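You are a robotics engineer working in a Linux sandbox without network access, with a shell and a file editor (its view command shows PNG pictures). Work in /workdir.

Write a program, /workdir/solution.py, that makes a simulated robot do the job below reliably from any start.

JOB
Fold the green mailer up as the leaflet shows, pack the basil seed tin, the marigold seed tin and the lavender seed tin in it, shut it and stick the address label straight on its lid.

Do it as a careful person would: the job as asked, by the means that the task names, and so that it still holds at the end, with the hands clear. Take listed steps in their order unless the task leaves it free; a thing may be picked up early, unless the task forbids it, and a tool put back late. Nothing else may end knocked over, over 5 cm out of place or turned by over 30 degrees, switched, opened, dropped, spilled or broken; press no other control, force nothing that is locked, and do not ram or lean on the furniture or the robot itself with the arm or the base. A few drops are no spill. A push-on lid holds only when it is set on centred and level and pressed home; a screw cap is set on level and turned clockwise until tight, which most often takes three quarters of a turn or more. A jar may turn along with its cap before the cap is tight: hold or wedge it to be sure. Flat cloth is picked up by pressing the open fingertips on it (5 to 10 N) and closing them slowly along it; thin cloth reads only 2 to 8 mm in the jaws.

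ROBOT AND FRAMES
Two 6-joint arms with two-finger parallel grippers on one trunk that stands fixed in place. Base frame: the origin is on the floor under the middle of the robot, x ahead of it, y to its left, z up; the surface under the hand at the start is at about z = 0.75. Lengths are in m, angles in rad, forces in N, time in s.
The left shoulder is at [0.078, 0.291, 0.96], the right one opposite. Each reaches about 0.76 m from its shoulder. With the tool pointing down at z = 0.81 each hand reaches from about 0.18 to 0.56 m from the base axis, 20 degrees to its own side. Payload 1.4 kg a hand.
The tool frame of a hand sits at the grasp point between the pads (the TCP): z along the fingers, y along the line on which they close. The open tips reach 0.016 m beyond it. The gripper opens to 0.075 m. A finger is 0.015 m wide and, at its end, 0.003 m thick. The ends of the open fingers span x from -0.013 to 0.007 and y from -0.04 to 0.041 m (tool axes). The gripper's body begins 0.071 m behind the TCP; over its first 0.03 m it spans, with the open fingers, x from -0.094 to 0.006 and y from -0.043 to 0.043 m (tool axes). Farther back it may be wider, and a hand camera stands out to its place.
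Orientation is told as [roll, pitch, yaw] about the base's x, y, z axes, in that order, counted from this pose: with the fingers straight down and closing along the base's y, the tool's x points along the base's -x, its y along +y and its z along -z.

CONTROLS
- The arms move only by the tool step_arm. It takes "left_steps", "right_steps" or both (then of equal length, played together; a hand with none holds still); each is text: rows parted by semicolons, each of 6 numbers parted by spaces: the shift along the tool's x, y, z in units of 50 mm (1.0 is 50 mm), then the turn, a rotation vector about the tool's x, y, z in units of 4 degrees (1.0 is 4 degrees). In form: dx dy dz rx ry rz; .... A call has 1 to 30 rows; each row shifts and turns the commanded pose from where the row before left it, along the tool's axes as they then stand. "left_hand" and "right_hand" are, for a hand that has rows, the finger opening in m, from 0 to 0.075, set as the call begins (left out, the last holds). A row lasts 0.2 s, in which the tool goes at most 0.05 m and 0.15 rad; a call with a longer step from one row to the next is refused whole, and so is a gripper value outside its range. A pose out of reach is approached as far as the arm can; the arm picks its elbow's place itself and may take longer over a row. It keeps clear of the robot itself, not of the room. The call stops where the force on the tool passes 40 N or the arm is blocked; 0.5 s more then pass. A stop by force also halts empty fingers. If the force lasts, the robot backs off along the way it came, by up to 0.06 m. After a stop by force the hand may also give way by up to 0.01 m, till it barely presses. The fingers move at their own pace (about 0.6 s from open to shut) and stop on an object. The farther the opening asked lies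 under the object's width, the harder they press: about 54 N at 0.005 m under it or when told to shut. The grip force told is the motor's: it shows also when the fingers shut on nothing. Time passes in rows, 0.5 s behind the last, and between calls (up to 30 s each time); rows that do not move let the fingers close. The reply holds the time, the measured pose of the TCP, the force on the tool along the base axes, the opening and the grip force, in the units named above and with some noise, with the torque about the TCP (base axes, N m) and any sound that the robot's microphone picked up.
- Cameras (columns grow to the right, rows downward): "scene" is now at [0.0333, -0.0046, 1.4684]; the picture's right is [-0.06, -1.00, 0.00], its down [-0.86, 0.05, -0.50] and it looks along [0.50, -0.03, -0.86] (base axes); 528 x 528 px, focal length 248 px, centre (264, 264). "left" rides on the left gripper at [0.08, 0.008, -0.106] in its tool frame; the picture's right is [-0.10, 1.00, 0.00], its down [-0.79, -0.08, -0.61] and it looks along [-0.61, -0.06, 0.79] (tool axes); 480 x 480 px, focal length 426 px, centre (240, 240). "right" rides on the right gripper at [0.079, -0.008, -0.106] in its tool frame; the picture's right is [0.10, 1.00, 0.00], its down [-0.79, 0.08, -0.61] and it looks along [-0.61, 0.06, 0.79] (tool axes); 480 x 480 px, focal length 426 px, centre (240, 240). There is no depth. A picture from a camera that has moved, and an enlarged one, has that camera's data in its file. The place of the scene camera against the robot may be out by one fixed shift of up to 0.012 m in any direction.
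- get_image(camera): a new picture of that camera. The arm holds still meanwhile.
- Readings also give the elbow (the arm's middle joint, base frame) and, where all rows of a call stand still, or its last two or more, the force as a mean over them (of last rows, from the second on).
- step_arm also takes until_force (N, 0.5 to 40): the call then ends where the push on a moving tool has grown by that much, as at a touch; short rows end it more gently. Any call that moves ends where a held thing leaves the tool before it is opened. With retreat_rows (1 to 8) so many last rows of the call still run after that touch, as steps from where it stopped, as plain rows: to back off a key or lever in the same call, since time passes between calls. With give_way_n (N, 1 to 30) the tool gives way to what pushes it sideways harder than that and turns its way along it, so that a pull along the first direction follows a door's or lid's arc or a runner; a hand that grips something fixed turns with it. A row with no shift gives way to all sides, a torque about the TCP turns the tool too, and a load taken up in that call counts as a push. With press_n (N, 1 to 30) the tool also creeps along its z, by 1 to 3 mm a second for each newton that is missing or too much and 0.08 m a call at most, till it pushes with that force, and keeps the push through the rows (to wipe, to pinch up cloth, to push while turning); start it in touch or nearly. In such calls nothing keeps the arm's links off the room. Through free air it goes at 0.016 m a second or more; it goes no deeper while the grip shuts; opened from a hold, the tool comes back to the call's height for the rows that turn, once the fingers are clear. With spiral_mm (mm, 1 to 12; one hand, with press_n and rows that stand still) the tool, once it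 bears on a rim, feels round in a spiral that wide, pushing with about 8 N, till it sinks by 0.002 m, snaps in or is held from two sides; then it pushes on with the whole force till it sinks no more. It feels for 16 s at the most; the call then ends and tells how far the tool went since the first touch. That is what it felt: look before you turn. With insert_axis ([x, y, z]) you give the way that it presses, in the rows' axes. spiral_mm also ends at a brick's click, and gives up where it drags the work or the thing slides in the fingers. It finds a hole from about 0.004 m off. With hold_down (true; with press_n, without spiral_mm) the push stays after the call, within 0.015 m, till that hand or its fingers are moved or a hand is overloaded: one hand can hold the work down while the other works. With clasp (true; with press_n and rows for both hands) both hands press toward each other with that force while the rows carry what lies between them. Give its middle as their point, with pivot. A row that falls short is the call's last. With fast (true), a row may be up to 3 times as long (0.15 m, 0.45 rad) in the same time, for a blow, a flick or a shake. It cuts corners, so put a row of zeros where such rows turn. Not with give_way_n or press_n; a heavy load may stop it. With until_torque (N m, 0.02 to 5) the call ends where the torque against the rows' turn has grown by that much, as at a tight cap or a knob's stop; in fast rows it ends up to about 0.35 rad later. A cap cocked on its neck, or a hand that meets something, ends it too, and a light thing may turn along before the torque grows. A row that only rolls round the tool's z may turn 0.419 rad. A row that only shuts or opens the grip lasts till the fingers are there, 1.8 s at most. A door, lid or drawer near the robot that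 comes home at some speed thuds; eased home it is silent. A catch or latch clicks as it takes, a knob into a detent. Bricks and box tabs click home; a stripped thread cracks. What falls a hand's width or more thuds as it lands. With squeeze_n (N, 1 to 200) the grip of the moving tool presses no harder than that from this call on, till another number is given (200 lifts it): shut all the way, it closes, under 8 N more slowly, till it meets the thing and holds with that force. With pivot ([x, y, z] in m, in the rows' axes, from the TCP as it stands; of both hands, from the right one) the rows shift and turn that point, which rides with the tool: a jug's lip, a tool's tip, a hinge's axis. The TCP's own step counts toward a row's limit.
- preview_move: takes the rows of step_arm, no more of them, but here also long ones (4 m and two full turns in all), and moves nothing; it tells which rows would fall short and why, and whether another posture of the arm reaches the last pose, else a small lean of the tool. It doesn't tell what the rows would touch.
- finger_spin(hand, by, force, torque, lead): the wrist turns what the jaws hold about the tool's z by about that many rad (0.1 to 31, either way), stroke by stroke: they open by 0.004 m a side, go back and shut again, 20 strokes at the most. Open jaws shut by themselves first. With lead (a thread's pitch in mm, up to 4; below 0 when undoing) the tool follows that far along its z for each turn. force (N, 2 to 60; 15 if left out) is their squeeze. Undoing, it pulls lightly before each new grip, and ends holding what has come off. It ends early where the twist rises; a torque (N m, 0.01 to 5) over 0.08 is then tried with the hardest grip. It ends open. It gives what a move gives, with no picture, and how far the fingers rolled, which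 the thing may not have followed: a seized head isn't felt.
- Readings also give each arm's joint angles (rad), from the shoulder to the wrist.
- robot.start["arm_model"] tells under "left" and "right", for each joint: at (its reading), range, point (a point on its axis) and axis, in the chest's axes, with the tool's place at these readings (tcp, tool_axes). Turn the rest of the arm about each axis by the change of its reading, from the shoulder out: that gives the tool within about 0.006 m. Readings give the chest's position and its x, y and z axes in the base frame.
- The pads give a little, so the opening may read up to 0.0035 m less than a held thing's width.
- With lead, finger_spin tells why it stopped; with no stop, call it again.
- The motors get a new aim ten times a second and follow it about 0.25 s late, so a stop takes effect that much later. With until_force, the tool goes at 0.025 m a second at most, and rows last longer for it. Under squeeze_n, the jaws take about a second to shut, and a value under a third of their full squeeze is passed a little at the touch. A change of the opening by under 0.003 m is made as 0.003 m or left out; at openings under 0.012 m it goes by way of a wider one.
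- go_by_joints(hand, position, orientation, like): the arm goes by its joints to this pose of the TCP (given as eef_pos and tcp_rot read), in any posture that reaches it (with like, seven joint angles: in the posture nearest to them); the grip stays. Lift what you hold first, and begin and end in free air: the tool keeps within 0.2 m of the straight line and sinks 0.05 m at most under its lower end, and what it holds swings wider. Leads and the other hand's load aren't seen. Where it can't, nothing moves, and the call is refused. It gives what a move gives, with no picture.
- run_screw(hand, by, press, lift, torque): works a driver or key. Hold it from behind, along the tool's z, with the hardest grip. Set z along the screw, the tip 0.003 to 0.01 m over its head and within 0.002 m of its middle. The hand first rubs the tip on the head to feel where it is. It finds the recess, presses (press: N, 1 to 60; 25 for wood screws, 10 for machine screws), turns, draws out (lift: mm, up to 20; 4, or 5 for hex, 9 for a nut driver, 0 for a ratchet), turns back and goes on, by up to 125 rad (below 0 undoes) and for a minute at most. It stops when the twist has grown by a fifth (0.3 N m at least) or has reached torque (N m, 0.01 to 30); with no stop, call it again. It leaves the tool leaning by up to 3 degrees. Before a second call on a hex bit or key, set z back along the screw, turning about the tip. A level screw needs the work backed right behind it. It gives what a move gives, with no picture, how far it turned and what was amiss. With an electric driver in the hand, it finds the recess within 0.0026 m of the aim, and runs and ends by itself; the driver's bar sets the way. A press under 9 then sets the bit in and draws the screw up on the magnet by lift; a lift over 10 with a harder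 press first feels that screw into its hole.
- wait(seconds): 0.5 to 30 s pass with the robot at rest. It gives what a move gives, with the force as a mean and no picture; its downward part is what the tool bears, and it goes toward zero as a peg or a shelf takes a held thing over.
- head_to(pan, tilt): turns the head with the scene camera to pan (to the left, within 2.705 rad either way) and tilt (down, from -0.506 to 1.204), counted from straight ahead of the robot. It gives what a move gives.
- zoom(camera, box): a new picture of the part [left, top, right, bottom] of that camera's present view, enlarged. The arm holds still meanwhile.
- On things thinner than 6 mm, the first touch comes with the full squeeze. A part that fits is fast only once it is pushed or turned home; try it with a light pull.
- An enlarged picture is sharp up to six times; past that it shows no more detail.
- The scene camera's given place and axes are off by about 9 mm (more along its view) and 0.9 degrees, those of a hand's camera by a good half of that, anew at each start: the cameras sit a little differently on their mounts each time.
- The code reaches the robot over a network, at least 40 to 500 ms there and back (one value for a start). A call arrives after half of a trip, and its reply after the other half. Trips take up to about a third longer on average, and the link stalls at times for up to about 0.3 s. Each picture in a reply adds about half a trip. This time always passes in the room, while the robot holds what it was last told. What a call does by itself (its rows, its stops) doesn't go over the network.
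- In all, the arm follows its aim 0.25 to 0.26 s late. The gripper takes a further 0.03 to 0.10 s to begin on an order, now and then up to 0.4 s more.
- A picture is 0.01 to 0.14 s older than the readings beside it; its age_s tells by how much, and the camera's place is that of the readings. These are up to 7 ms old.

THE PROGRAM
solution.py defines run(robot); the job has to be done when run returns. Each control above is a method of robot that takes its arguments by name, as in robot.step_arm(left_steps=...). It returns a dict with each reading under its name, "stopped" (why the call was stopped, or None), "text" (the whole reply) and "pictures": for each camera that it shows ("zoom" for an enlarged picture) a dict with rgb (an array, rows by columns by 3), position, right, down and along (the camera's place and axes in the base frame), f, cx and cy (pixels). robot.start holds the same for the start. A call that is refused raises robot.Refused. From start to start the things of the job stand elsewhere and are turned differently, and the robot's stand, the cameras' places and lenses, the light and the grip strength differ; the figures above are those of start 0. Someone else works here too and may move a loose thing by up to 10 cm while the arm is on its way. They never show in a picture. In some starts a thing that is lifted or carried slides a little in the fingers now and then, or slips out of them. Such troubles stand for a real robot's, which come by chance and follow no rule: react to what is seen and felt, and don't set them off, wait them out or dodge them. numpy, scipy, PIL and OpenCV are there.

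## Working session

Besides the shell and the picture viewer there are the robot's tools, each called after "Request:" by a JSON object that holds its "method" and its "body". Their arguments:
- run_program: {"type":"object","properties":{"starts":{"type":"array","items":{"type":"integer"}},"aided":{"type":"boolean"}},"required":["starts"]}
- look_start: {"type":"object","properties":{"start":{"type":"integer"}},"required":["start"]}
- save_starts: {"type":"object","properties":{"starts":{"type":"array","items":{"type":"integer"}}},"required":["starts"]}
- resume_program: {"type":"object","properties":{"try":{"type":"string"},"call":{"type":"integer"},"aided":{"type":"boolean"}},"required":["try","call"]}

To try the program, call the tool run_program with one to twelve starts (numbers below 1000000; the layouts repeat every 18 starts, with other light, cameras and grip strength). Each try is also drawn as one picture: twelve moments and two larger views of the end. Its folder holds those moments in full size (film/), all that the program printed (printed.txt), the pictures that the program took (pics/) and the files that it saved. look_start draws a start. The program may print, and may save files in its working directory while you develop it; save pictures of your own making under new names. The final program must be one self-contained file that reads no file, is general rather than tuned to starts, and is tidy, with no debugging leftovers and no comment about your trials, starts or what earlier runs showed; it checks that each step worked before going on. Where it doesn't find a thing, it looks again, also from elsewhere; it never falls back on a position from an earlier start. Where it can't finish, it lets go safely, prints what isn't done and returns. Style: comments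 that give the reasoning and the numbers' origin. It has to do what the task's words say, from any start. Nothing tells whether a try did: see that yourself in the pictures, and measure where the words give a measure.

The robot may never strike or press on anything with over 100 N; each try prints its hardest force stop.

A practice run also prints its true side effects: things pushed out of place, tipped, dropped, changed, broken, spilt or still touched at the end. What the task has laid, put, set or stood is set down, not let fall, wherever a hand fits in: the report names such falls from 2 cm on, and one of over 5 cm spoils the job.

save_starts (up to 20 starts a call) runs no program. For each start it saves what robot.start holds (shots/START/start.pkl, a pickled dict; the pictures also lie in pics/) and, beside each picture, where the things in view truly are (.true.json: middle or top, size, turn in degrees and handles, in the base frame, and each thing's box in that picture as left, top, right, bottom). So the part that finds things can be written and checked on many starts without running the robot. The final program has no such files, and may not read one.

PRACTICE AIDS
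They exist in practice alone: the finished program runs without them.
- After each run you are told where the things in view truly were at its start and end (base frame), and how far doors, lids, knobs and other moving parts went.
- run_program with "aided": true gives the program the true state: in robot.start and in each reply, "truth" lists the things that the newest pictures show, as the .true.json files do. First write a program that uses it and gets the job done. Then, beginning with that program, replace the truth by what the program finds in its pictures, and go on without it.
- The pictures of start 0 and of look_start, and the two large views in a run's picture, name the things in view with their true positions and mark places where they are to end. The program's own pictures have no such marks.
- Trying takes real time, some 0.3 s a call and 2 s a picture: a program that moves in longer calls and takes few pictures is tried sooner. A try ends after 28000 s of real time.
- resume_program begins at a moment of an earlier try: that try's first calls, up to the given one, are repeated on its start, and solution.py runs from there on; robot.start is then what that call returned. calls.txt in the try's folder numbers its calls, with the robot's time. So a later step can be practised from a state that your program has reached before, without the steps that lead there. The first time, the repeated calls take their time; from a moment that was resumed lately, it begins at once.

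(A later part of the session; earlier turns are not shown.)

```bash
cd /workdir && wc src/* && cat dev/mk.sh && cat dev/z1.py && cat dev/aid.py
```

```text
   316   1942  13746 src/a_geo.py
   453   3024  23781 src/b_motion.py
   323   2251  17938 src/c_sight.py
   176   1135   8808 src/c_things.py
   235   1845  12027 src/d_moves.py
   175    993   9365 src/e_eyes.py
   694   3895  34531 src/e_job.py
  2372  15085 120196 total
#!/bin/bash
cd /workdir; cat src/a_geo.py src/b_motion.py src/c_sight.py src/c_things.py src/d_moves.py src/e_eyes.py src/e_job.py dev/aid.py "$@" > solution.py; python3 -m py_compile solution.py
def run(robot):
    try: j=quick(robot,Job)
    except IndexError: j=dev_survey(robot)
    dev_work(j)


# ================= dev only: truth, snapshots, save/resume
import pickle,os,time
np.set_printoptions(suppress=True,linewidth=200)
CAL3={1:([7.4,.1,11.9,14.3,28.7,-34.7],[0,.5,-4.8,16.5,-2.4,0]),-1:([-20.1,34.1,-45.8,78.8,-6.5,-24.6],[0,-1,1.6,16.2,7.1,0])}
TN={'front wall':'front','back wall':'back','lid':'lid','tuck flap':'tuck'}
for _s in(1,-1):
    for _a,_b in(('front ear','front ear'),('back ear','back ear'),('outer wall','outer'),('wall top','top'),('inner wall','inner'),('lid wing','wing')): TN[NAME[_s]+' '+_a]=(_b,_s)
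def say(*a): print(*a,file=open('log.txt','a'))
def short(k): return k if isinstance(k,str) else 'RL'[k[1]<0]+''.join(w[0] for w in k[0].split())
class Count:
    def __init__(s,rb,n): s.rb=rb; s.Refused=rb.Refused; s.n=n; s.start=rb.start; s.truth={}; s.last=rb.start; s.note(rb.start)
    def note(s,r):
        s.last=r if 't' in r else s.last
        new={t['name']:t for t in r.get('truth',[])}; s.truth.update(new)
        if 'green mailer' not in new and new.get('green mailer lid',{}).get('now',0)>80:
            l=new['green mailer lid']; s.truth['green mailer']=dict(name='green mailer',centre=[*l['centre'][:2],.751],yaw=np.degrees(np.arctan2(l['axis'][0],-l['axis'][1]))-90,tilt=0)
        for l in r.get('text','').split('\n'):
            if s.n and l.strip() and not l.startswith(('t:','left_','right_','chest','head pan','zoom','truth','left joints','right joints','stops so far','taken')) and 'of its own' not in l and 'joints allow' not in l: say('   SAYS',s.n,l[:260])
    def __getattr__(s,k):
        f=getattr(s.rb,k)
        def g(**kw):
            s.n+=1; r=f(**kw); s.note(r)
            if 'left_ft_force' in r: print(s.n,k[:4],''.join(a[0] for a in('left','right') if a+'_steps' in kw),*['%s %s F%s w%.0f'%(a[0].upper(),np.int32(np.array(r[a+'_eef_pos'])*1000),np.int32(r[a+'_ft_force']),r[a+'_gripper_width']*1000) for a in('left','right')],r.get('stopped') or '',file=open('forces.txt','a'))
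            return r
        return g
def dump(o):
    if isinstance(o,Count): return None
    if isinstance(o,dict): return {k:dump(v) for k,v in o.items()}
    if isinstance(o,list): return [dump(v) for v in o]
    if type(o).__name__ in globals() and hasattr(o,'__dict__'): return ('OBJ',type(o).__name__,dump(o.__dict__))
    return o
def undump(o,rb):
    if isinstance(o,dict): return {k:(rb if k=='robot' else undump(v,rb)) for k,v in o.items()}
    if isinstance(o,list): return [undump(v,rb) for v in o]
    if isinstance(o,tuple) and len(o)==3 and isinstance(o[0],str) and o[0]=='OBJ':
        c=globals()[o[1]]; x=c.__new__(c); x.__dict__.update(undump(o[2],rb)); return x
    return o
def save(job,name):
    job.last=None
    pickle.dump((dump(job),job.robot.n,job.robot.truth),open(name+'.pkl','wb')); say('SAVED',name,'call',job.robot.n,'t=%.0f'%job.robot.last.get('t',0))
def load(robot,path):
    d,n,tr=pickle.load(open('/workdir/runs/'+path+'.pkl','rb')); rb=Count(robot,n); rb.truth={**tr,**rb.truth}; j=undump(d,rb); j.clicks=0; j.__dict__.setdefault('wing_bends',{})
    j.arms={sd:h.arm for sd,h in j.hands.items()}; j.calibration.arms=j.arms; rb.start=pickle.load(open('/workdir/runs/'+path.split('/')[0]+'/start.pkl','rb')); pickle.dump(rb.start,open('start.pkl','wb'))
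    return j
def true_state(rb):
    m=rb.truth['green mailer']
    return box_frame(m['centre'][0]*1000,m['centre'][1]*1000,m['yaw']+90),{**dict.fromkeys(PANELS,0),**{TN[n[13:]]:t['now'] for n,t in rb.truth.items() if 'now' in t and n[13:] in TN}}
def gauge(job): return getattr(job,'G',np.eye(4))
def truly(job,name): return apply(gauge(job),np.array(job.robot.truth[name]['centre'])*1000)
def aided(job): return 'green mailer' in job.robot.truth
SHOTS=[]; LASTA={}; DATA=[]
def shot(pic,tag):
    im=cv2.resize(pic['rgb'][...,::-1].copy(),(400,400),interpolation=cv2.INTER_AREA); cv2.putText(im,str(tag),(3,14),0,.5,(0,255,255),1); SHOTS.append(im)
    p=(len(SHOTS)-1)//12*12; S=SHOTS[p:p+12]; S=S+[S[0]*0]*(-len(S)%4); say('   [m%d #%d]'%(p//12,len(SHOTS)-p))
    cv2.imwrite('m%d.jpg'%(p//12),np.vstack([np.hstack(S[i:i+4]) for i in range(0,len(S),4)]))
def angs(a,ref={}): return ' '.join('%s=%.0f'%(short(k),v) for k,v in a.items() if abs(v-ref.get(k,0))>1.5)
def log(job,tag,*sides):
    o='%s'%tag; Bi=inverse(job.frame)
    for s in sides:
        h=job.hands[s]; o+=' %s p=%s lag=%s rot=%.0f F=%s w=%.1f'%(h.name[0].upper(),np.round(apply(Bi,h.tip[:3,3])).astype(int),np.round(Bi[:3,:3]@h.lag).astype(int),gap(h.tip,h.wanted)[1],np.round(Bi[:3,:3]@h.force).astype(int),h.width)
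    if aided(job):
        F,a=true_state(job.robot); F=gauge(job)@F
        o+=' | '+angs(a,{} if tag=='look' else LASTA)+' | box %s %.0f tilt %s'%(np.round(apply(Bi,F[:3,3])[:2]).astype(int),place_of(F)[2]-place_of(job.frame)[2],job.robot.truth['green mailer']['tilt']); LASTA.update({k:v for k,v in a.items() if abs(v-LASTA.get(k,0))>1.5})
    say(o)
def snap(job,tag,*sides,at=(0,20,40),half=170):
    job.zoom(apply(job.frame,at),half); shot(job.last,tag); log(job,tag,*sides)
def handsnap(job,side,tag): job.hand_picture(side); shot(job.last,tag)
def keep(job,kind,**more):
    d=dict(job.last); d['rgb']=cv2.imencode('.png',d['rgb'])[1]; d.pop('truth',0)
    e=dict(kind=kind,data=d,scene=job.calibration.scene,frame=job.frame,angles=dict(job.angles),doing=getattr(job,'doing',''),G=gauge(job),truth=dict(job.robot.truth),**more)
    pickle.dump(e,open('data.pkl','ab'))
def callog(job,side,picture,q,fit):
    keep(job,'cal',side=side,q=q,fit=fit,hq=job.hands[side].q,lead=job.hands[side].lead)
    say('cal',side,None if not fit else nudge_of(inverse(job.frame)@picture.place@inverse(fit[0])).round(1))
def glancelog(job,area):
    keep(job,'glance',area=area); log(job,'glance %.0f'%area)
def tinlog(job,tag,name):
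    if tag in('over','above'): P,q=job.hand_picture(LEFT); keep(job,'tinhand',tag=tag,name=name,tip=job.hands[LEFT].tip,cam=P.place); shot(job.last,tag)
    log(job,tag,LEFT)
    if aided(job) and name+' seed tin' in job.robot.truth:
        t=truly(job,name+' seed tin'); say('     tin in box',apply(inverse(job.frame),t).round(),'in hand',apply(inverse(job.hands[LEFT].tip),t).round(),job.robot.truth[name+' seed tin']['tilt'])
def lablog(job,tag):
    job.hand_picture(RIGHT); keep(job,'labelhand',tag=tag,tip=job.hands[RIGHT].tip,cam=job.arms[RIGHT].camera(job.hands[RIGHT].q)); shot(job.last,tag)
    if tag[:3] not in('lif','bef'): snap(job,tag,RIGHT,at=(0,0,60),half=110); keep(job,'labelscene',tag=tag,tip=job.hands[RIGHT].tip)
    if aided(job):
        t=job.robot.truth['address label']; F=gauge(job)@true_state(job.robot)[0]
        say('     label',apply(inverse(F),truly(job,'address label')).round(),'yaw',round(t['yaw']+90-place_of(true_state(job.robot)[0])[2]),'tilt',t['tilt'],t['foot_top_z'])
def begin(job,what):
    job.doing=what; say('=====',what); job.nb=getattr(job,'nb',0)+1; save(job,'s%d'%job.nb)
def quick(robot,cls):
    """Start with the calibration of an earlier try of the same start."""
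    import glob
    pickle.dump(robot.start,open('start.pkl','wb'))
    src=[p for p in sorted(glob.glob('/workdir/runs/*/cal.pkl')) if np.allclose(pickle.load(open(p[:-7]+'start.pkl','rb'))['left_eef_pos'],robot.start['left_eef_pos'],atol=2e-4) and np.allclose(pickle.load(open(p[:-7]+'start.pkl','rb'))['pictures']['scene']['f'],robot.start['pictures']['scene']['f'])][-1]
    old=undump(pickle.load(open(src,'rb'))[0],None); j=cls(Count(robot,0)); j.park(RIGHT,LEFT); j.call('head_to',pan=-.08,tilt=1.05)
    j.calibration=old.calibration; j.calibration.arms=j.arms; j.calibration.given=camera_pose(j.robot.get_image(camera='scene')['pictures']['scene']); j.calibration.use(np.r_[j.calibration.errors,j.calibration.places.ravel()])
    j.frame,j.G=old.frame,old.G; j.see_room(); say('from',src); return j
FALLBACK=True; Exp=Job
def looklog(s,P,frame,guesses,blind):
    f,b=s.frame,s.angles; s.frame,s.angles=frame,guesses[0]; keep(s,'look',guesses=guesses,blind=np.packbits(blind),est=(f,dict(b))); s.frame,s.angles=f,b
    shot(s.last,'look'); say('seen',place_of(f).round(),angs(b)); log(s,'look')
    if not aided(s): return
    F,a=true_state(s.robot); F=gauge(s)@F; d=np.r_[apply(inverse(F),f[:3,3])[:2],place_of(f)[2]-place_of(F)[2]]
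    err={k:b[k]-a[k] for k in open_hinges(a) if k[0]!='inner'}; err.update({('roll',sd):b['top',sd]+b['inner',sd]-a['top',sd]-a['inner',sd] for sd in(1,-1)})
    if 180-a['back']-a['lid']<30: err={k:v for k,v in err.items() if k=='lid'}
    w={k:v for k,v in err.items() if abs(v)>(2.5 if k[0]=='wing' and a[k]>50 else 4 if k in('front','back') else 7 if k=='lid' else 12)}
    if w or np.abs(d).max()>3: say('OFF',d.round(),' '.join('%s %.0f(%+.0f)'%(short(k),a.get(k,0),v) for k,v in w.items()))
    if FALLBACK and (np.abs(d).max()>7 or any(abs(v)>20 for k,v in err.items() if k in('front','back','lid'))): say('WRONG: truth used'); s.frame,s.angles=F,a
def dev_work(j):
    try: j.work()
    except Trouble as e:
        print('GAVE UP',e); say('GAVE UP',e)
        with suppress(Trouble): j.give_up()
def dev_survey(robot):
    pickle.dump(robot.start,open('start.pkl','wb'))
    j=Job(Count(robot,0)); t=time.time(); j.survey()
    if aided(j):
        F,_=true_state(j.robot); j.G=j.frame@inverse(F)
        say('gauge',(place_of(j.frame)-place_of(F)).round(1),'edge',j.edge,'tray',(j.tray[:3,3]-truly(j,'seed tin tray')).round(),'label',(j.label[:3,3]-truly(j,'address label')).round(),'%.0fs'%(time.time()-t))
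    save(j,'cal'); return j
```

```bash
cd /workdir && cat src/b_motion.py
```

```text
# ---------------------------------------------------------------- keeping clear

def block(centre, size):
    """An obstacle: centre is a pose or a point."""
    centre = np.asarray(centre, float)
    return inverse(centre if centre.ndim == 2 else shift(*centre)), np.array(size) / 2


ROBOT = [block((-30, 0, 700), (90, 90, 1400)), block((50, 0, 825), (240, 850, 80))]  # its pole and its shoulders' plate


def mailer_blocks(frame, angles, above=-np.inf):
    """The panels that reach higher than above."""
    poses = panel_poses(angles)
    return [block(frame @ poses[name] @ shift(*(p.min(0) + p.max(0)) / 2), np.ptp(p, axis=0) + 2 * Z)
            for name, (_, _, _, p) in PANELS.items() if apply(poses[name], p)[:, 2].max() > above]


# Balls (x, y, z, radius) that fill a finger and the hand, from the fingertips; after the given sizes and
# the hand cameras' pictures. A finger is a wedge: straight on the camera's side, sloping on the other.
FINGER = np.array([(0, 1, -4, 5), (-3, 2, -15, 8), (-11, 3, -28, 13), (-6, 6, -45, 12), (-32, 6, -48, 12),
                   (-8, 11, -66, 15), (-42, 11, -67, 15), (-78, 12, -74, 16)], float)
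PALM = np.array([(x, y, -92, 22) for x in (-14, -45, -76) for y in (-26, 0, 26)] +
                [(-44, 0, -128, 31), (-44, 0, -155, 31), (20, 0, -136, 14), (50, 0, -136, 14), (86, 0, -135, 27)], float)


def hand_balls(width):
    finger = FINGER + (0, width / 2, 0, 0)
    return np.vstack([finger, finger * (1, -1, 1, 1), PALM])


def placed(balls, at):
    return np.c_[apply(at, balls[:, :3]), balls[:, 3]]


def arm_balls(arm, q, width):
    """Balls that fill the hand, the wrist and forearm, and the upper arm with the shoulder."""
    tcp, p, axes = arm.chain(arm.true_joints(q))
    tcp, p = arm.stand @ tcp, apply(arm.stand, p)
    wrist = p[4] + axes[4] * ((p[5] - p[4]) @ axes[4])
    fore = [wrist + np.outer([-20, 18, 55], axes[4]), p[3] + np.outer([-20, 20], axes[3]), np.linspace(p[2], p[3], 7)]
    upper = [np.linspace(p[1], p[2], 5)[:-1], p[0] - np.outer([0, 45], Z)]
    return placed(hand_balls(width), tcp @ TIP), np.c_[np.vstack(fore), [44, 46, 50, 44, 44] + [38] * 7], np.c_[np.vstack(upper), np.full(6, 50)]


def apart(a, b):
    return (cdist(a[:, :3], b[:, :3]) - a[:, 3:] - b[:, 3]).min()


class Obstacles:
    def __init__(self, blocks, balls=np.array([[0, 0, 0, 0.0]])):
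        self.blocks, self.balls = blocks, balls

    def distance(self, centres, radii=0):
        """From the blocks to a set of balls, or to each of a stack of sets."""
        least = np.inf
        for frame, half in self.blocks:
            beyond = np.abs(apply(frame, centres)) - half
            outside = np.sqrt((np.maximum(beyond, 0) ** 2).sum(-1))
            least = np.minimum(least, (outside + np.minimum(beyond.max(-1), 0) - radii).min(-1))
        return least

    def clearance(self, arm, q, width):
        hand, fore, upper = arm_balls(arm, q, width)
        moving = np.vstack([hand, fore])
        return min(self.distance(moving[:, :3], moving[:, 3]), apart(self.balls, moving),
                   apart(upper, np.vstack([hand, self.balls])), apart(hand[-3:], fore[3:]) + 12)


def find_route(arm, start, goal, width, obstacles):
    """Joint-space corners from start to goal that keep clear; grows a tree from either end."""
    def clearance(q):
        return obstacles.clearance(arm, q, width)

    ends = [(q, clearance(q)) for q in (start, goal)]

    def free(a, b):
        for q in np.linspace(a, b, 2 + int(np.abs(b - a) @ LEVER / 14))[1:]:
            # 22 mm on the way, less only next to an end that is itself closer to something
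            need = min([22] + [c - 2 + .05 * np.abs(q - end) @ LEVER for end, c in ends])
            if clearance(q) < need or not arm.regular(q):
                return False
        return True

    if free(start, goal):
        return [goal]
    random, trees = np.random.default_rng(0), ([[start]], [[goal]])
    for attempt in range(400):
        via = start + (goal - start) * random.choice([0, .5, 1]) + random.normal(size=6) * min(.15 + attempt / 150, .6)
        via = np.clip(via, arm.range[:, 0] + .1, arm.range[:, 1] - .1)
        if not arm.regular(via) or clearance(via) < 22:
            continue
        ways = [min(tree, key=lambda way: np.abs(way[-1] - via) @ LEVER) for tree in trees]
        joined = [free(way[-1], via) for way in ways]
        if all(joined):
            corners, route = ways[0] + [via] + ways[1][::-1], [start]
            while len(corners) > 1:
                far = next(i for i in range(len(corners) - 1, 0, -1) if i == 1 or free(corners[0], corners[i]))
                corners = corners[far:]
                route.append(corners[0])
            return route[1:]
        for tree, way, ok in zip(trees, ways, joined):
            if ok:
                tree.append(way + [via])
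    raise Trouble(f"no clear way for the {arm.name} hand")


# ---------------------------------------------------------------- choosing a place on the table

def card_points(angles):
    poses = panel_poses(angles)
    points = np.vstack([apply(poses[name], np.vstack([p, (p + np.roll(p, 1, 0)) / 2])) for name, (_, _, _, p) in PANELS.items()])
    return points[np.unique(np.round(points / 25), axis=0, return_index=True)[1]]


def grid(*axes):
    return np.stack(np.meshgrid(*axes), -1).reshape(-1, len(axes))


class Role:
    """What a hand does in a part of a step: the telling poses (box frame) with their openings, the
    force with which it presses down in the first of them, and what the step needs to carry it out."""

    def __init__(self, side, poses, force=0, how=None):
        self.side, self.poses, self.force, self.how, self.tip = side, poses, force, how, poses[0][0]
        self.balls = np.vstack([placed(hand_balls(width), tip) for tip, width in poses])


def teams(workers, helpers, room=3):
    """The pairs of roles that the two hands can play without meeting."""
    return [(a, b) for a in workers for b in helpers if a.side != b.side and apart(a.balls, b.balls) > room]


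def alone(*roles):
    return [(role,) for role in roles]


class Placer:
    """Rates places (x, y, yaw) of the mailer for a step. A step has parts, and each part is a list of
    the teams that could do it. A rating of 1 is ample room, 0 is none."""

    def __init__(self, arms, things, edge, angles):
        self.arms, self.things, self.edge = arms, Obstacles([*ROBOT, *things]), edge
        self.card, self.robot = card_points(angles), Obstacles(ROBOT)
        # The floor may overhang the table's edge until the folded lid brings the weight forward.
        self.footing = [(x, y, 0) for x in (-35, 35) for y in (-50 if angles["tuck"] > 60 else -20, 50)]

    def on_table(self, places):
        frames = box_frame(*places.T)
        supported = apply(frames, self.footing)[..., 0].min(-1) - self.edge
        return np.minimum(1 + supported / 15, .3 + self.things.distance(apply(frames, self.card)) / 20)

    def bound(self, role, places):
        """Ratings of the hand and the joints; quick, for many places at once."""
        frames, rating = box_frame(*places.T), np.ones(len(places))
        for tip, _ in role.poses:
            left = rating > 0
            rating[left] = np.minimum(rating[left], self.arms[role.side].closed_form(frames[left] @ tip)[1] / .3)
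        if role.force:  # it needs the table under it
            rating = np.minimum(rating, ((frames @ role.tip)[:, 0, 3] - self.edge - 5) / 25)
        left = rating > 0
        rating[left] = np.minimum(rating[left], self.things.distance(apply(frames[left], role.balls[:, :3]), role.balls[:, 3]) / 25)
        return rating

    def whole_arm(self, role, place):
        """The rating of the rest of the arm, and the balls that the hand and the forearm fill."""
        frame, arm, rating, filled = box_frame(*place), self.arms[role.side], 1, []
        tray = Obstacles([block(frame @ shift(0, 0, 25), (174, 108, 52))])
        for tip, width in role.poses:
            q = arm.closed_form(frame @ tip)[0] - arm.offset
            hand, fore, upper = arm_balls(arm, q, width)
            filled.append((hand, fore))
            rating = min(rating, self.things.distance(fore[:, :3], fore[:, 3]) / 25, apart(upper, hand) / 25, apart(hand[-3:], fore[3:]) / 15,
                         ((fore[:, 2] - fore[:, 3]).min() - TABLE_Z) / 25, tray.distance(fore[:, :3], fore[:, 3]) / 15)
            if tip[2, 3] < 15 or tip is role.tip:
                # Near its base an arm is so stiff that a touch some mm too deep stops it; 0.6 mm per N is ample.
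                j = arm.jacobian(q)[0][:3]
                rating = min(rating, (np.linalg.eigvalsh(j / STIFFNESS @ j.T)[0] - .1) / .5)
            # The robot checks the aim, which lies far below a hand that presses, and it goes by its readings.
            if tip is role.tip:
                q = q - role.force * j[2] / STIFFNESS
                rating = min(rating, .4 + min((q - arm.range[:, 0]).min(), (arm.range[:, 1] - q).min()) / .15)
            aimed = placed(hand_balls(width), arm.chain(q)[0] @ TIP)
            rating = min(rating, .2 + self.robot.distance(aimed[:, :3], aimed[:, 3]) / 20)
        return rating, *map(np.vstack, zip(*filled))

    def together(self, team, place, known):
        """The rating of a team's arms; known keeps those of single roles at this place."""
        known.update({role: self.whole_arm(role, place) for role in team if role not in known})
        ratings, hands, fores = zip(*[known[role] for role in team])
        if len(team) == 1 or min(ratings) < 0:
            return min(ratings)
        return min(*ratings, apart(fores[0], np.vstack([hands[1], fores[1]])) / 20, apart(hands[0], fores[1]) / 20)

    def bounds(self, part, places):
        """A row of bounds for each team."""
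        known = {role: self.bound(role, places) for role in {role for team in part for role in team}}
        return np.array([np.minimum(known[team[0]], known[team[-1]]) for team in part])

    def cast(self, parts, place, bounds=None, least=0):
        """The rating of a place, and the best team for each part. Of teams that are as good, the first."""
        rating, chosen = 1, []
        for part, bound in zip(parts, bounds or [self.bounds(part, place[None])[:, 0] for part in parts]):
            top, best, known = least, None, {}
            for k in np.argsort(-bound, kind="stable"):
                if min(bound[k], rating) <= top or len(known) > (25 if bounds else 200):
                    break
                score = min(bound[k], self.together(part[k], place, known))
                if score > top:
                    top, best = score, part[k]
            if not best:
                return 0, None
            rating = min(rating, top)
            chosen.append(best)
        return rating, chosen

    def best(self, parts, near):
        """The best place and its rating; of equally good ones, the nearest."""
        best, top, rated = near, -np.inf, 0
        coarse = grid(np.arange(self.edge + 20, 520, 14), np.arange(-300, 170, 16), np.arange(-108, 61, 6))
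        for fine in (False, True):
            places = best + grid(*np.outer([5, 6, 2], np.arange(-2, 3))) if fine else coarse
            places = places[self.on_table(places) > 0]
            for part in parts:
                places = places[self.bounds(alone(*{team[0] for team in part}), places).max(0) > 0]
            bounds = [self.bounds(part, places) for part in parts]
            bound = np.min([self.on_table(places)] + [b.max(0) for b in bounds], 0)
            cost = np.hypot(*(places - near)[:, :2].T) / 1500 + np.abs(places - near)[:, 2] / 400
            for k in np.argsort(cost - bound)[:120]:
                if bound[k] - cost[k] > top:
                    rating = min(bound[k], self.cast(parts, places[k], [b[:, k] for b in bounds], max(0, top + cost[k]))[0])
                    if rating > 0 and rating - cost[k] > top:
                        best, top, rated = places[k], rating - cost[k], rating
        return best, rated

    def way(self, start, goal, grips):
        """Places that lead round the other things toward goal, as far as one of the teams reaches, and that team."""
        vias = (start + goal) / 2 + grid(*np.outer([25, 25, (goal - start)[2] / 10], np.arange(-4, 5)))
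        f = np.linspace(0, 1, 13)[:, None, None]
        ways = np.swapaxes((1 - f) ** 2 * start + 2 * f * (1 - f) * (2 * vias - (start + goal) / 2) + f ** 2 * goal, 0, 1)
        lack = 1 - np.minimum(self.on_table(ways.reshape(-1, 3)), 1).reshape(len(ways), -1)
        length = np.linalg.norm(np.diff(ways, axis=1) * [1, 1, 2], axis=2).sum(1)
        way = ways[np.argmin((lack ** 2).sum(1) + length / 300)]

        def merit(ratings):
            ratings = np.minimum.accumulate(ratings)
            count = (ratings > .15).sum()
            return count + min(ratings[count - 1], .6) if count else 0

        bounds, top, best, known = self.bounds(grips, way), 2, None, [{} for _ in way]
        for k in sorted(range(len(grips)), key=lambda k: -merit(bounds[k])):
            if merit(bounds[k]) > top:
                for i in range(0, int(merit(bounds[k])), 2):
                    bounds[k, i] = min(bounds[k, i], self.together(grips[k], way[i], known[i]))
                if merit(bounds[k]) > top:
                    top, best = merit(bounds[k]), grips[k]
        if not best:
            raise Trouble("the mailer can't be moved from where it lies")
        return way[:int(top)], best


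# ---------------------------------------------------------------- moving

def between(a, b, step, twist):
    """Poses after a up to b, at most step mm and twist degrees apart."""
    distance, angle = gap(a, b)
    n = max(1, int(np.ceil(max(distance / step, angle / twist))))
    return [blend(a, b, k / n) for k in range(1, n + 1)]


class Hand:
    """One arm's readings and orders. Its soft, sticky joints are aimed beyond where they are to go:
    by the slack, by what the wanted push bends them, and by a trim learnt from the readings."""

    def __init__(self, start, side):
        self.arm, self.side, self.name, self.adrift = Arm(start, side), side, NAME[side], False
        self.read(start)
        self.start_anew()

    def read(self, reply):
        self.tcp = tcp_pose(reply, self.name)
        # The pose is given with more digits than the joints.
        self.q = self.arm.refine(self.tcp @ TIP, np.array(reply[self.name + "_joint angles"])[JOINTS])
        self.width = reply[self.name + "_gripper_width"] * 1000
        self.force = np.array(reply[self.name + "_ft_force"])
        self.adrift |= f"{self.name} hand out of reach" in reply.get("text", "")

    def start_anew(self):
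        """After a stop, the robot counts rows from where the hand is."""
        self.aim, self.goal, self.target = self.tcp, self.q, self.q
        self.lead, self.trim, self.push = np.zeros(6), np.zeros(6), np.zeros(3)

    @property
    def tip(self):
        return self.arm.tip(self.q)

    @property
    def wanted(self):
        return self.arm.tip(self.goal)

    @property
    def lag(self):
        return self.wanted[:3, 3] - self.tip[:3, 3]

    def aims(self, goals, push, trim):
        """TCP aims for a run of joint goals; push and trim fade to their new values over five rows."""
        aims = []
        for k, goal in enumerate(goals, 1):
            f = min(1, k / min(5, len(goals)))
            force = self.push + f * (push - self.push)
            target = goal + self.trim + f * (trim - self.trim) + force @ self.arm.jacobian(goal)[0][:3] / STIFFNESS
            self.lead = np.clip(self.lead + 8 * (target - self.target), -SLACK, SLACK)
            self.target = target
            aims.append(self.arm.chain(target + self.lead)[0])
        self.goal, self.push, self.trim = goals[-1], push, trim
        return aims

    def row(self, aim):
        step, self.aim = inverse(self.aim) @ aim, aim
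        return " ".join(f"{v:.5f}" for v in np.r_[step[:3, 3] / 50, np.degrees(log_rot(step[:3, :3])) / 4])

    def corrected_trim(self, limit, free=None):
        """The trim that takes up what the hand lacks (but not along free), pushing with limit N at most."""
        j, _ = self.arm.jacobian(self.q)
        error = j @ (self.goal - self.q)
        if free is not None:
            error[:3] -= free * (error[:3] @ free)
        trim = self.trim + .8 * np.linalg.solve(j, error)
        force = np.linalg.solve(j.T, STIFFNESS * trim)[:3]
        return trim * min(1, limit / (np.linalg.norm(force) + 1e-9))


class Body:
    """Moves of one or both hands. Poses are those of the fingertips, in the base frame."""

    def __init__(self, robot):
        self.robot, self.clicks = robot, 0
        self.hands = {side: Hand(robot.start, side) for side in (RIGHT, LEFT)}

    def call(self, control, **arguments):
        try:
            reply = getattr(self.robot, control)(**arguments)
        except self.robot.Refused as refusal:
            for hand in self.hands.values():
                hand.start_anew()
                hand.adrift = True
            raise Trouble(f"a move was refused: {refusal}")
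        for hand in self.hands.values():
            hand.read(reply)
        self.clicks += "".join(re.findall("heard:.*", reply["text"])).count("click")
        return reply

    def play(self, goals, widths={}, pushes={}, trims={}, **options):
        """Plays lists of joint goals, a row each. Pushes stay until changed, trims end unless given."""
        count = max(map(len, goals.values()))
        aims = {side: self.hands[side].aims(run + run[-1:] * (count - len(run)), np.array(pushes.get(side, self.hands[side].push), float),
                                            trims.get(side, np.zeros(6))) for side, run in goals.items()}
        options.update({NAME[side] + "_hand": width / 1000 for side, width in widths.items()})
        hitches = 0
        while count:
            rows, numbers = {side: [] for side in aims}, []
            for k in range(count):
                # A call has up to 30 rows, each up to 50 mm and 8.6 degrees long.
                legs = {side: (self.hands[side].aim, run[k]) for side, run in aims.items()}
                parts = max(len(between(*leg, 48, 8.3)) for leg in legs.values())
                if len(numbers) + parts > 30:
                    break
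                numbers += [k] * parts
                for side, leg in legs.items():
                    rows[side] += [self.hands[side].row(blend(*leg, (i + 1) / parts)) for i in range(parts)]
            stop = self.call("step_arm", **options, **{NAME[side] + "_steps": ";".join(run) for side, run in rows.items()})["stopped"]
            done = numbers[-1] + 1
            if stop and hitches < 3 and ("left the tool" in stop or not any(f"{NAME[side]} hand" in stop for side in goals)):
                # Card that gives way in the jaws ends a call, and so does a jolt of the hand that holds the
                # mailer down. Both hands then lose their aims, and take them up again.
                row = re.search(r"row (\d+)", stop)
                done, hitches = numbers[min(int(row[1]), len(numbers)) - 1] if row else 0, hitches + 1
                for side, hand in self.hands.items():
                    aims.setdefault(side, [hand.aim] * count)
                    hand.aim = hand.tcp
            elif stop:
                for hand in self.hands.values():
                    hand.start_anew()
                raise Trouble(f"a move was stopped: {stop}")
            aims, count = {side: run[done:] for side, run in aims.items()}, count - done

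    def joint_goals(self, paths, step):
        """Straight legs through each hand's poses; both hands take each leg in the same time."""
        paths = {side: [self.hands[side].wanted] + (p if isinstance(p, list) else [p]) for side, p in paths.items()}
        goals = {side: [] for side in paths}
        for k in range(max(map(len, paths.values())) - 1):
            legs = {side: (p + p[-1:] * (k + 1))[k:k + 2] for side, p in paths.items()}
            n = max(len(between(*leg, step, min(step * .4, 7))) for leg in legs.values())
            for side, leg in legs.items():
                goals[side] += [self.hands[side].arm.solve(blend(*leg, (i + 1) / n)) for i in range(n)]
        return goals

    def move(self, paths, step=12, widths={}, pushes={}, keep=False):
        """step is the way per row of 0.2 s; keep retains the trims."""
        goals = {side: run + run[-1:] for side, run in self.joint_goals(paths, step).items()}
        self.play(goals, widths, pushes, {side: self.hands[side].trim * keep for side in paths})

    def follow(self, paths, limit, step=8, rows=2, free=None, widths={}, pushes={}):
        """Moves against a resistance: a few rows at a time, each time making up for the lag."""
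        goals = self.joint_goals(paths, step)
        for first in range(0, max(map(len, goals.values())), rows):
            self.play({side: run[first:first + rows] for side, run in goals.items()}, {} if first else widths, pushes,
                      {side: self.hands[side].corrected_trim(limit, free) for side in paths})

    def settle(self, side, limit=4, within=1.2, rounds=3, free=None):
        hand = self.hands[side]
        for _ in range(rounds):
            lag = hand.lag if free is None else hand.lag - free * (hand.lag @ free)
            if np.linalg.norm(lag) < within:
                break
            self.play({side: [hand.goal] * 2}, trims={side: hand.corrected_trim(limit, free)})

    def press(self, side, force, rows=5):
        hand = self.hands[side]
        self.play({side: [hand.goal] * rows}, pushes={side: force}, trims={side: hand.trim})

    def grip(self, side, width, squeeze=200):
        hand = self.hands[side]
        self.play({side: [hand.goal] * (6 if squeeze < 200 else 3)}, {side: width}, trims={side: hand.trim}, squeeze_n=squeeze)

    def obstacles(self, side, blocks):
        other = self.hands[-side]
        return Obstacles(blocks, np.vstack(arm_balls(other.arm, other.q, other.width)))

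    def travel(self, side, goal, blocks, width=None):
        """Through free air to a pose or to joint angles, round the blocks and the other arm."""
        hand = self.hands[side]
        goal = hand.arm.solve(goal) if np.ndim(goal) == 2 else np.array(goal, float)
        route = find_route(hand.arm, hand.goal, goal, max(hand.width, width or 0), self.obstacles(side, blocks))
        goals = []
        for a, b in zip([hand.goal] + route, route):
            fine = np.linspace(a, b, 40)
            tcps = [hand.arm.chain(q)[0] for q in fine]
            # Rows of 35 mm or 7 degrees, and no joint faster than 0.12 rad a row.
            rows = np.cumsum([0] + [max(*(gap(s, t) / np.array([35, 7])), np.abs(fine[1] - a).max() / .12, 1e-6)
                                    for s, t in zip(tcps, tcps[1:])])
            goals += [a + (b - a) * f for f in np.interp(np.linspace(0, rows[-1], int(rows[-1]) + 2), rows, np.linspace(0, 1, 40))]
        self.play({side: goals + [goal]}, {} if width is None else {side: width}, {side: np.zeros(3)})
        if hand.adrift or np.abs(hand.q - goal).max() > .08:
            # The robot has cut a row short and counts on from elsewhere; an absolute order sets that right.
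            tcp = hand.arm.chain(goal)[0]
            self.call("go_by_joints", hand=hand.name, position=list(tcp[:3, 3] / 1000), like=list(np.insert(goal, 2, 0)),
                      orientation=list(Rotation.from_matrix(tcp[:3, :3] @ DOWN).as_euler("xyz")))
            hand.aim, hand.lead, hand.adrift = tcp, np.zeros(6), False
            if np.abs(hand.q - goal).max() > .08:
                raise Trouble(f"the {hand.name} hand did not get where it was sent")
```

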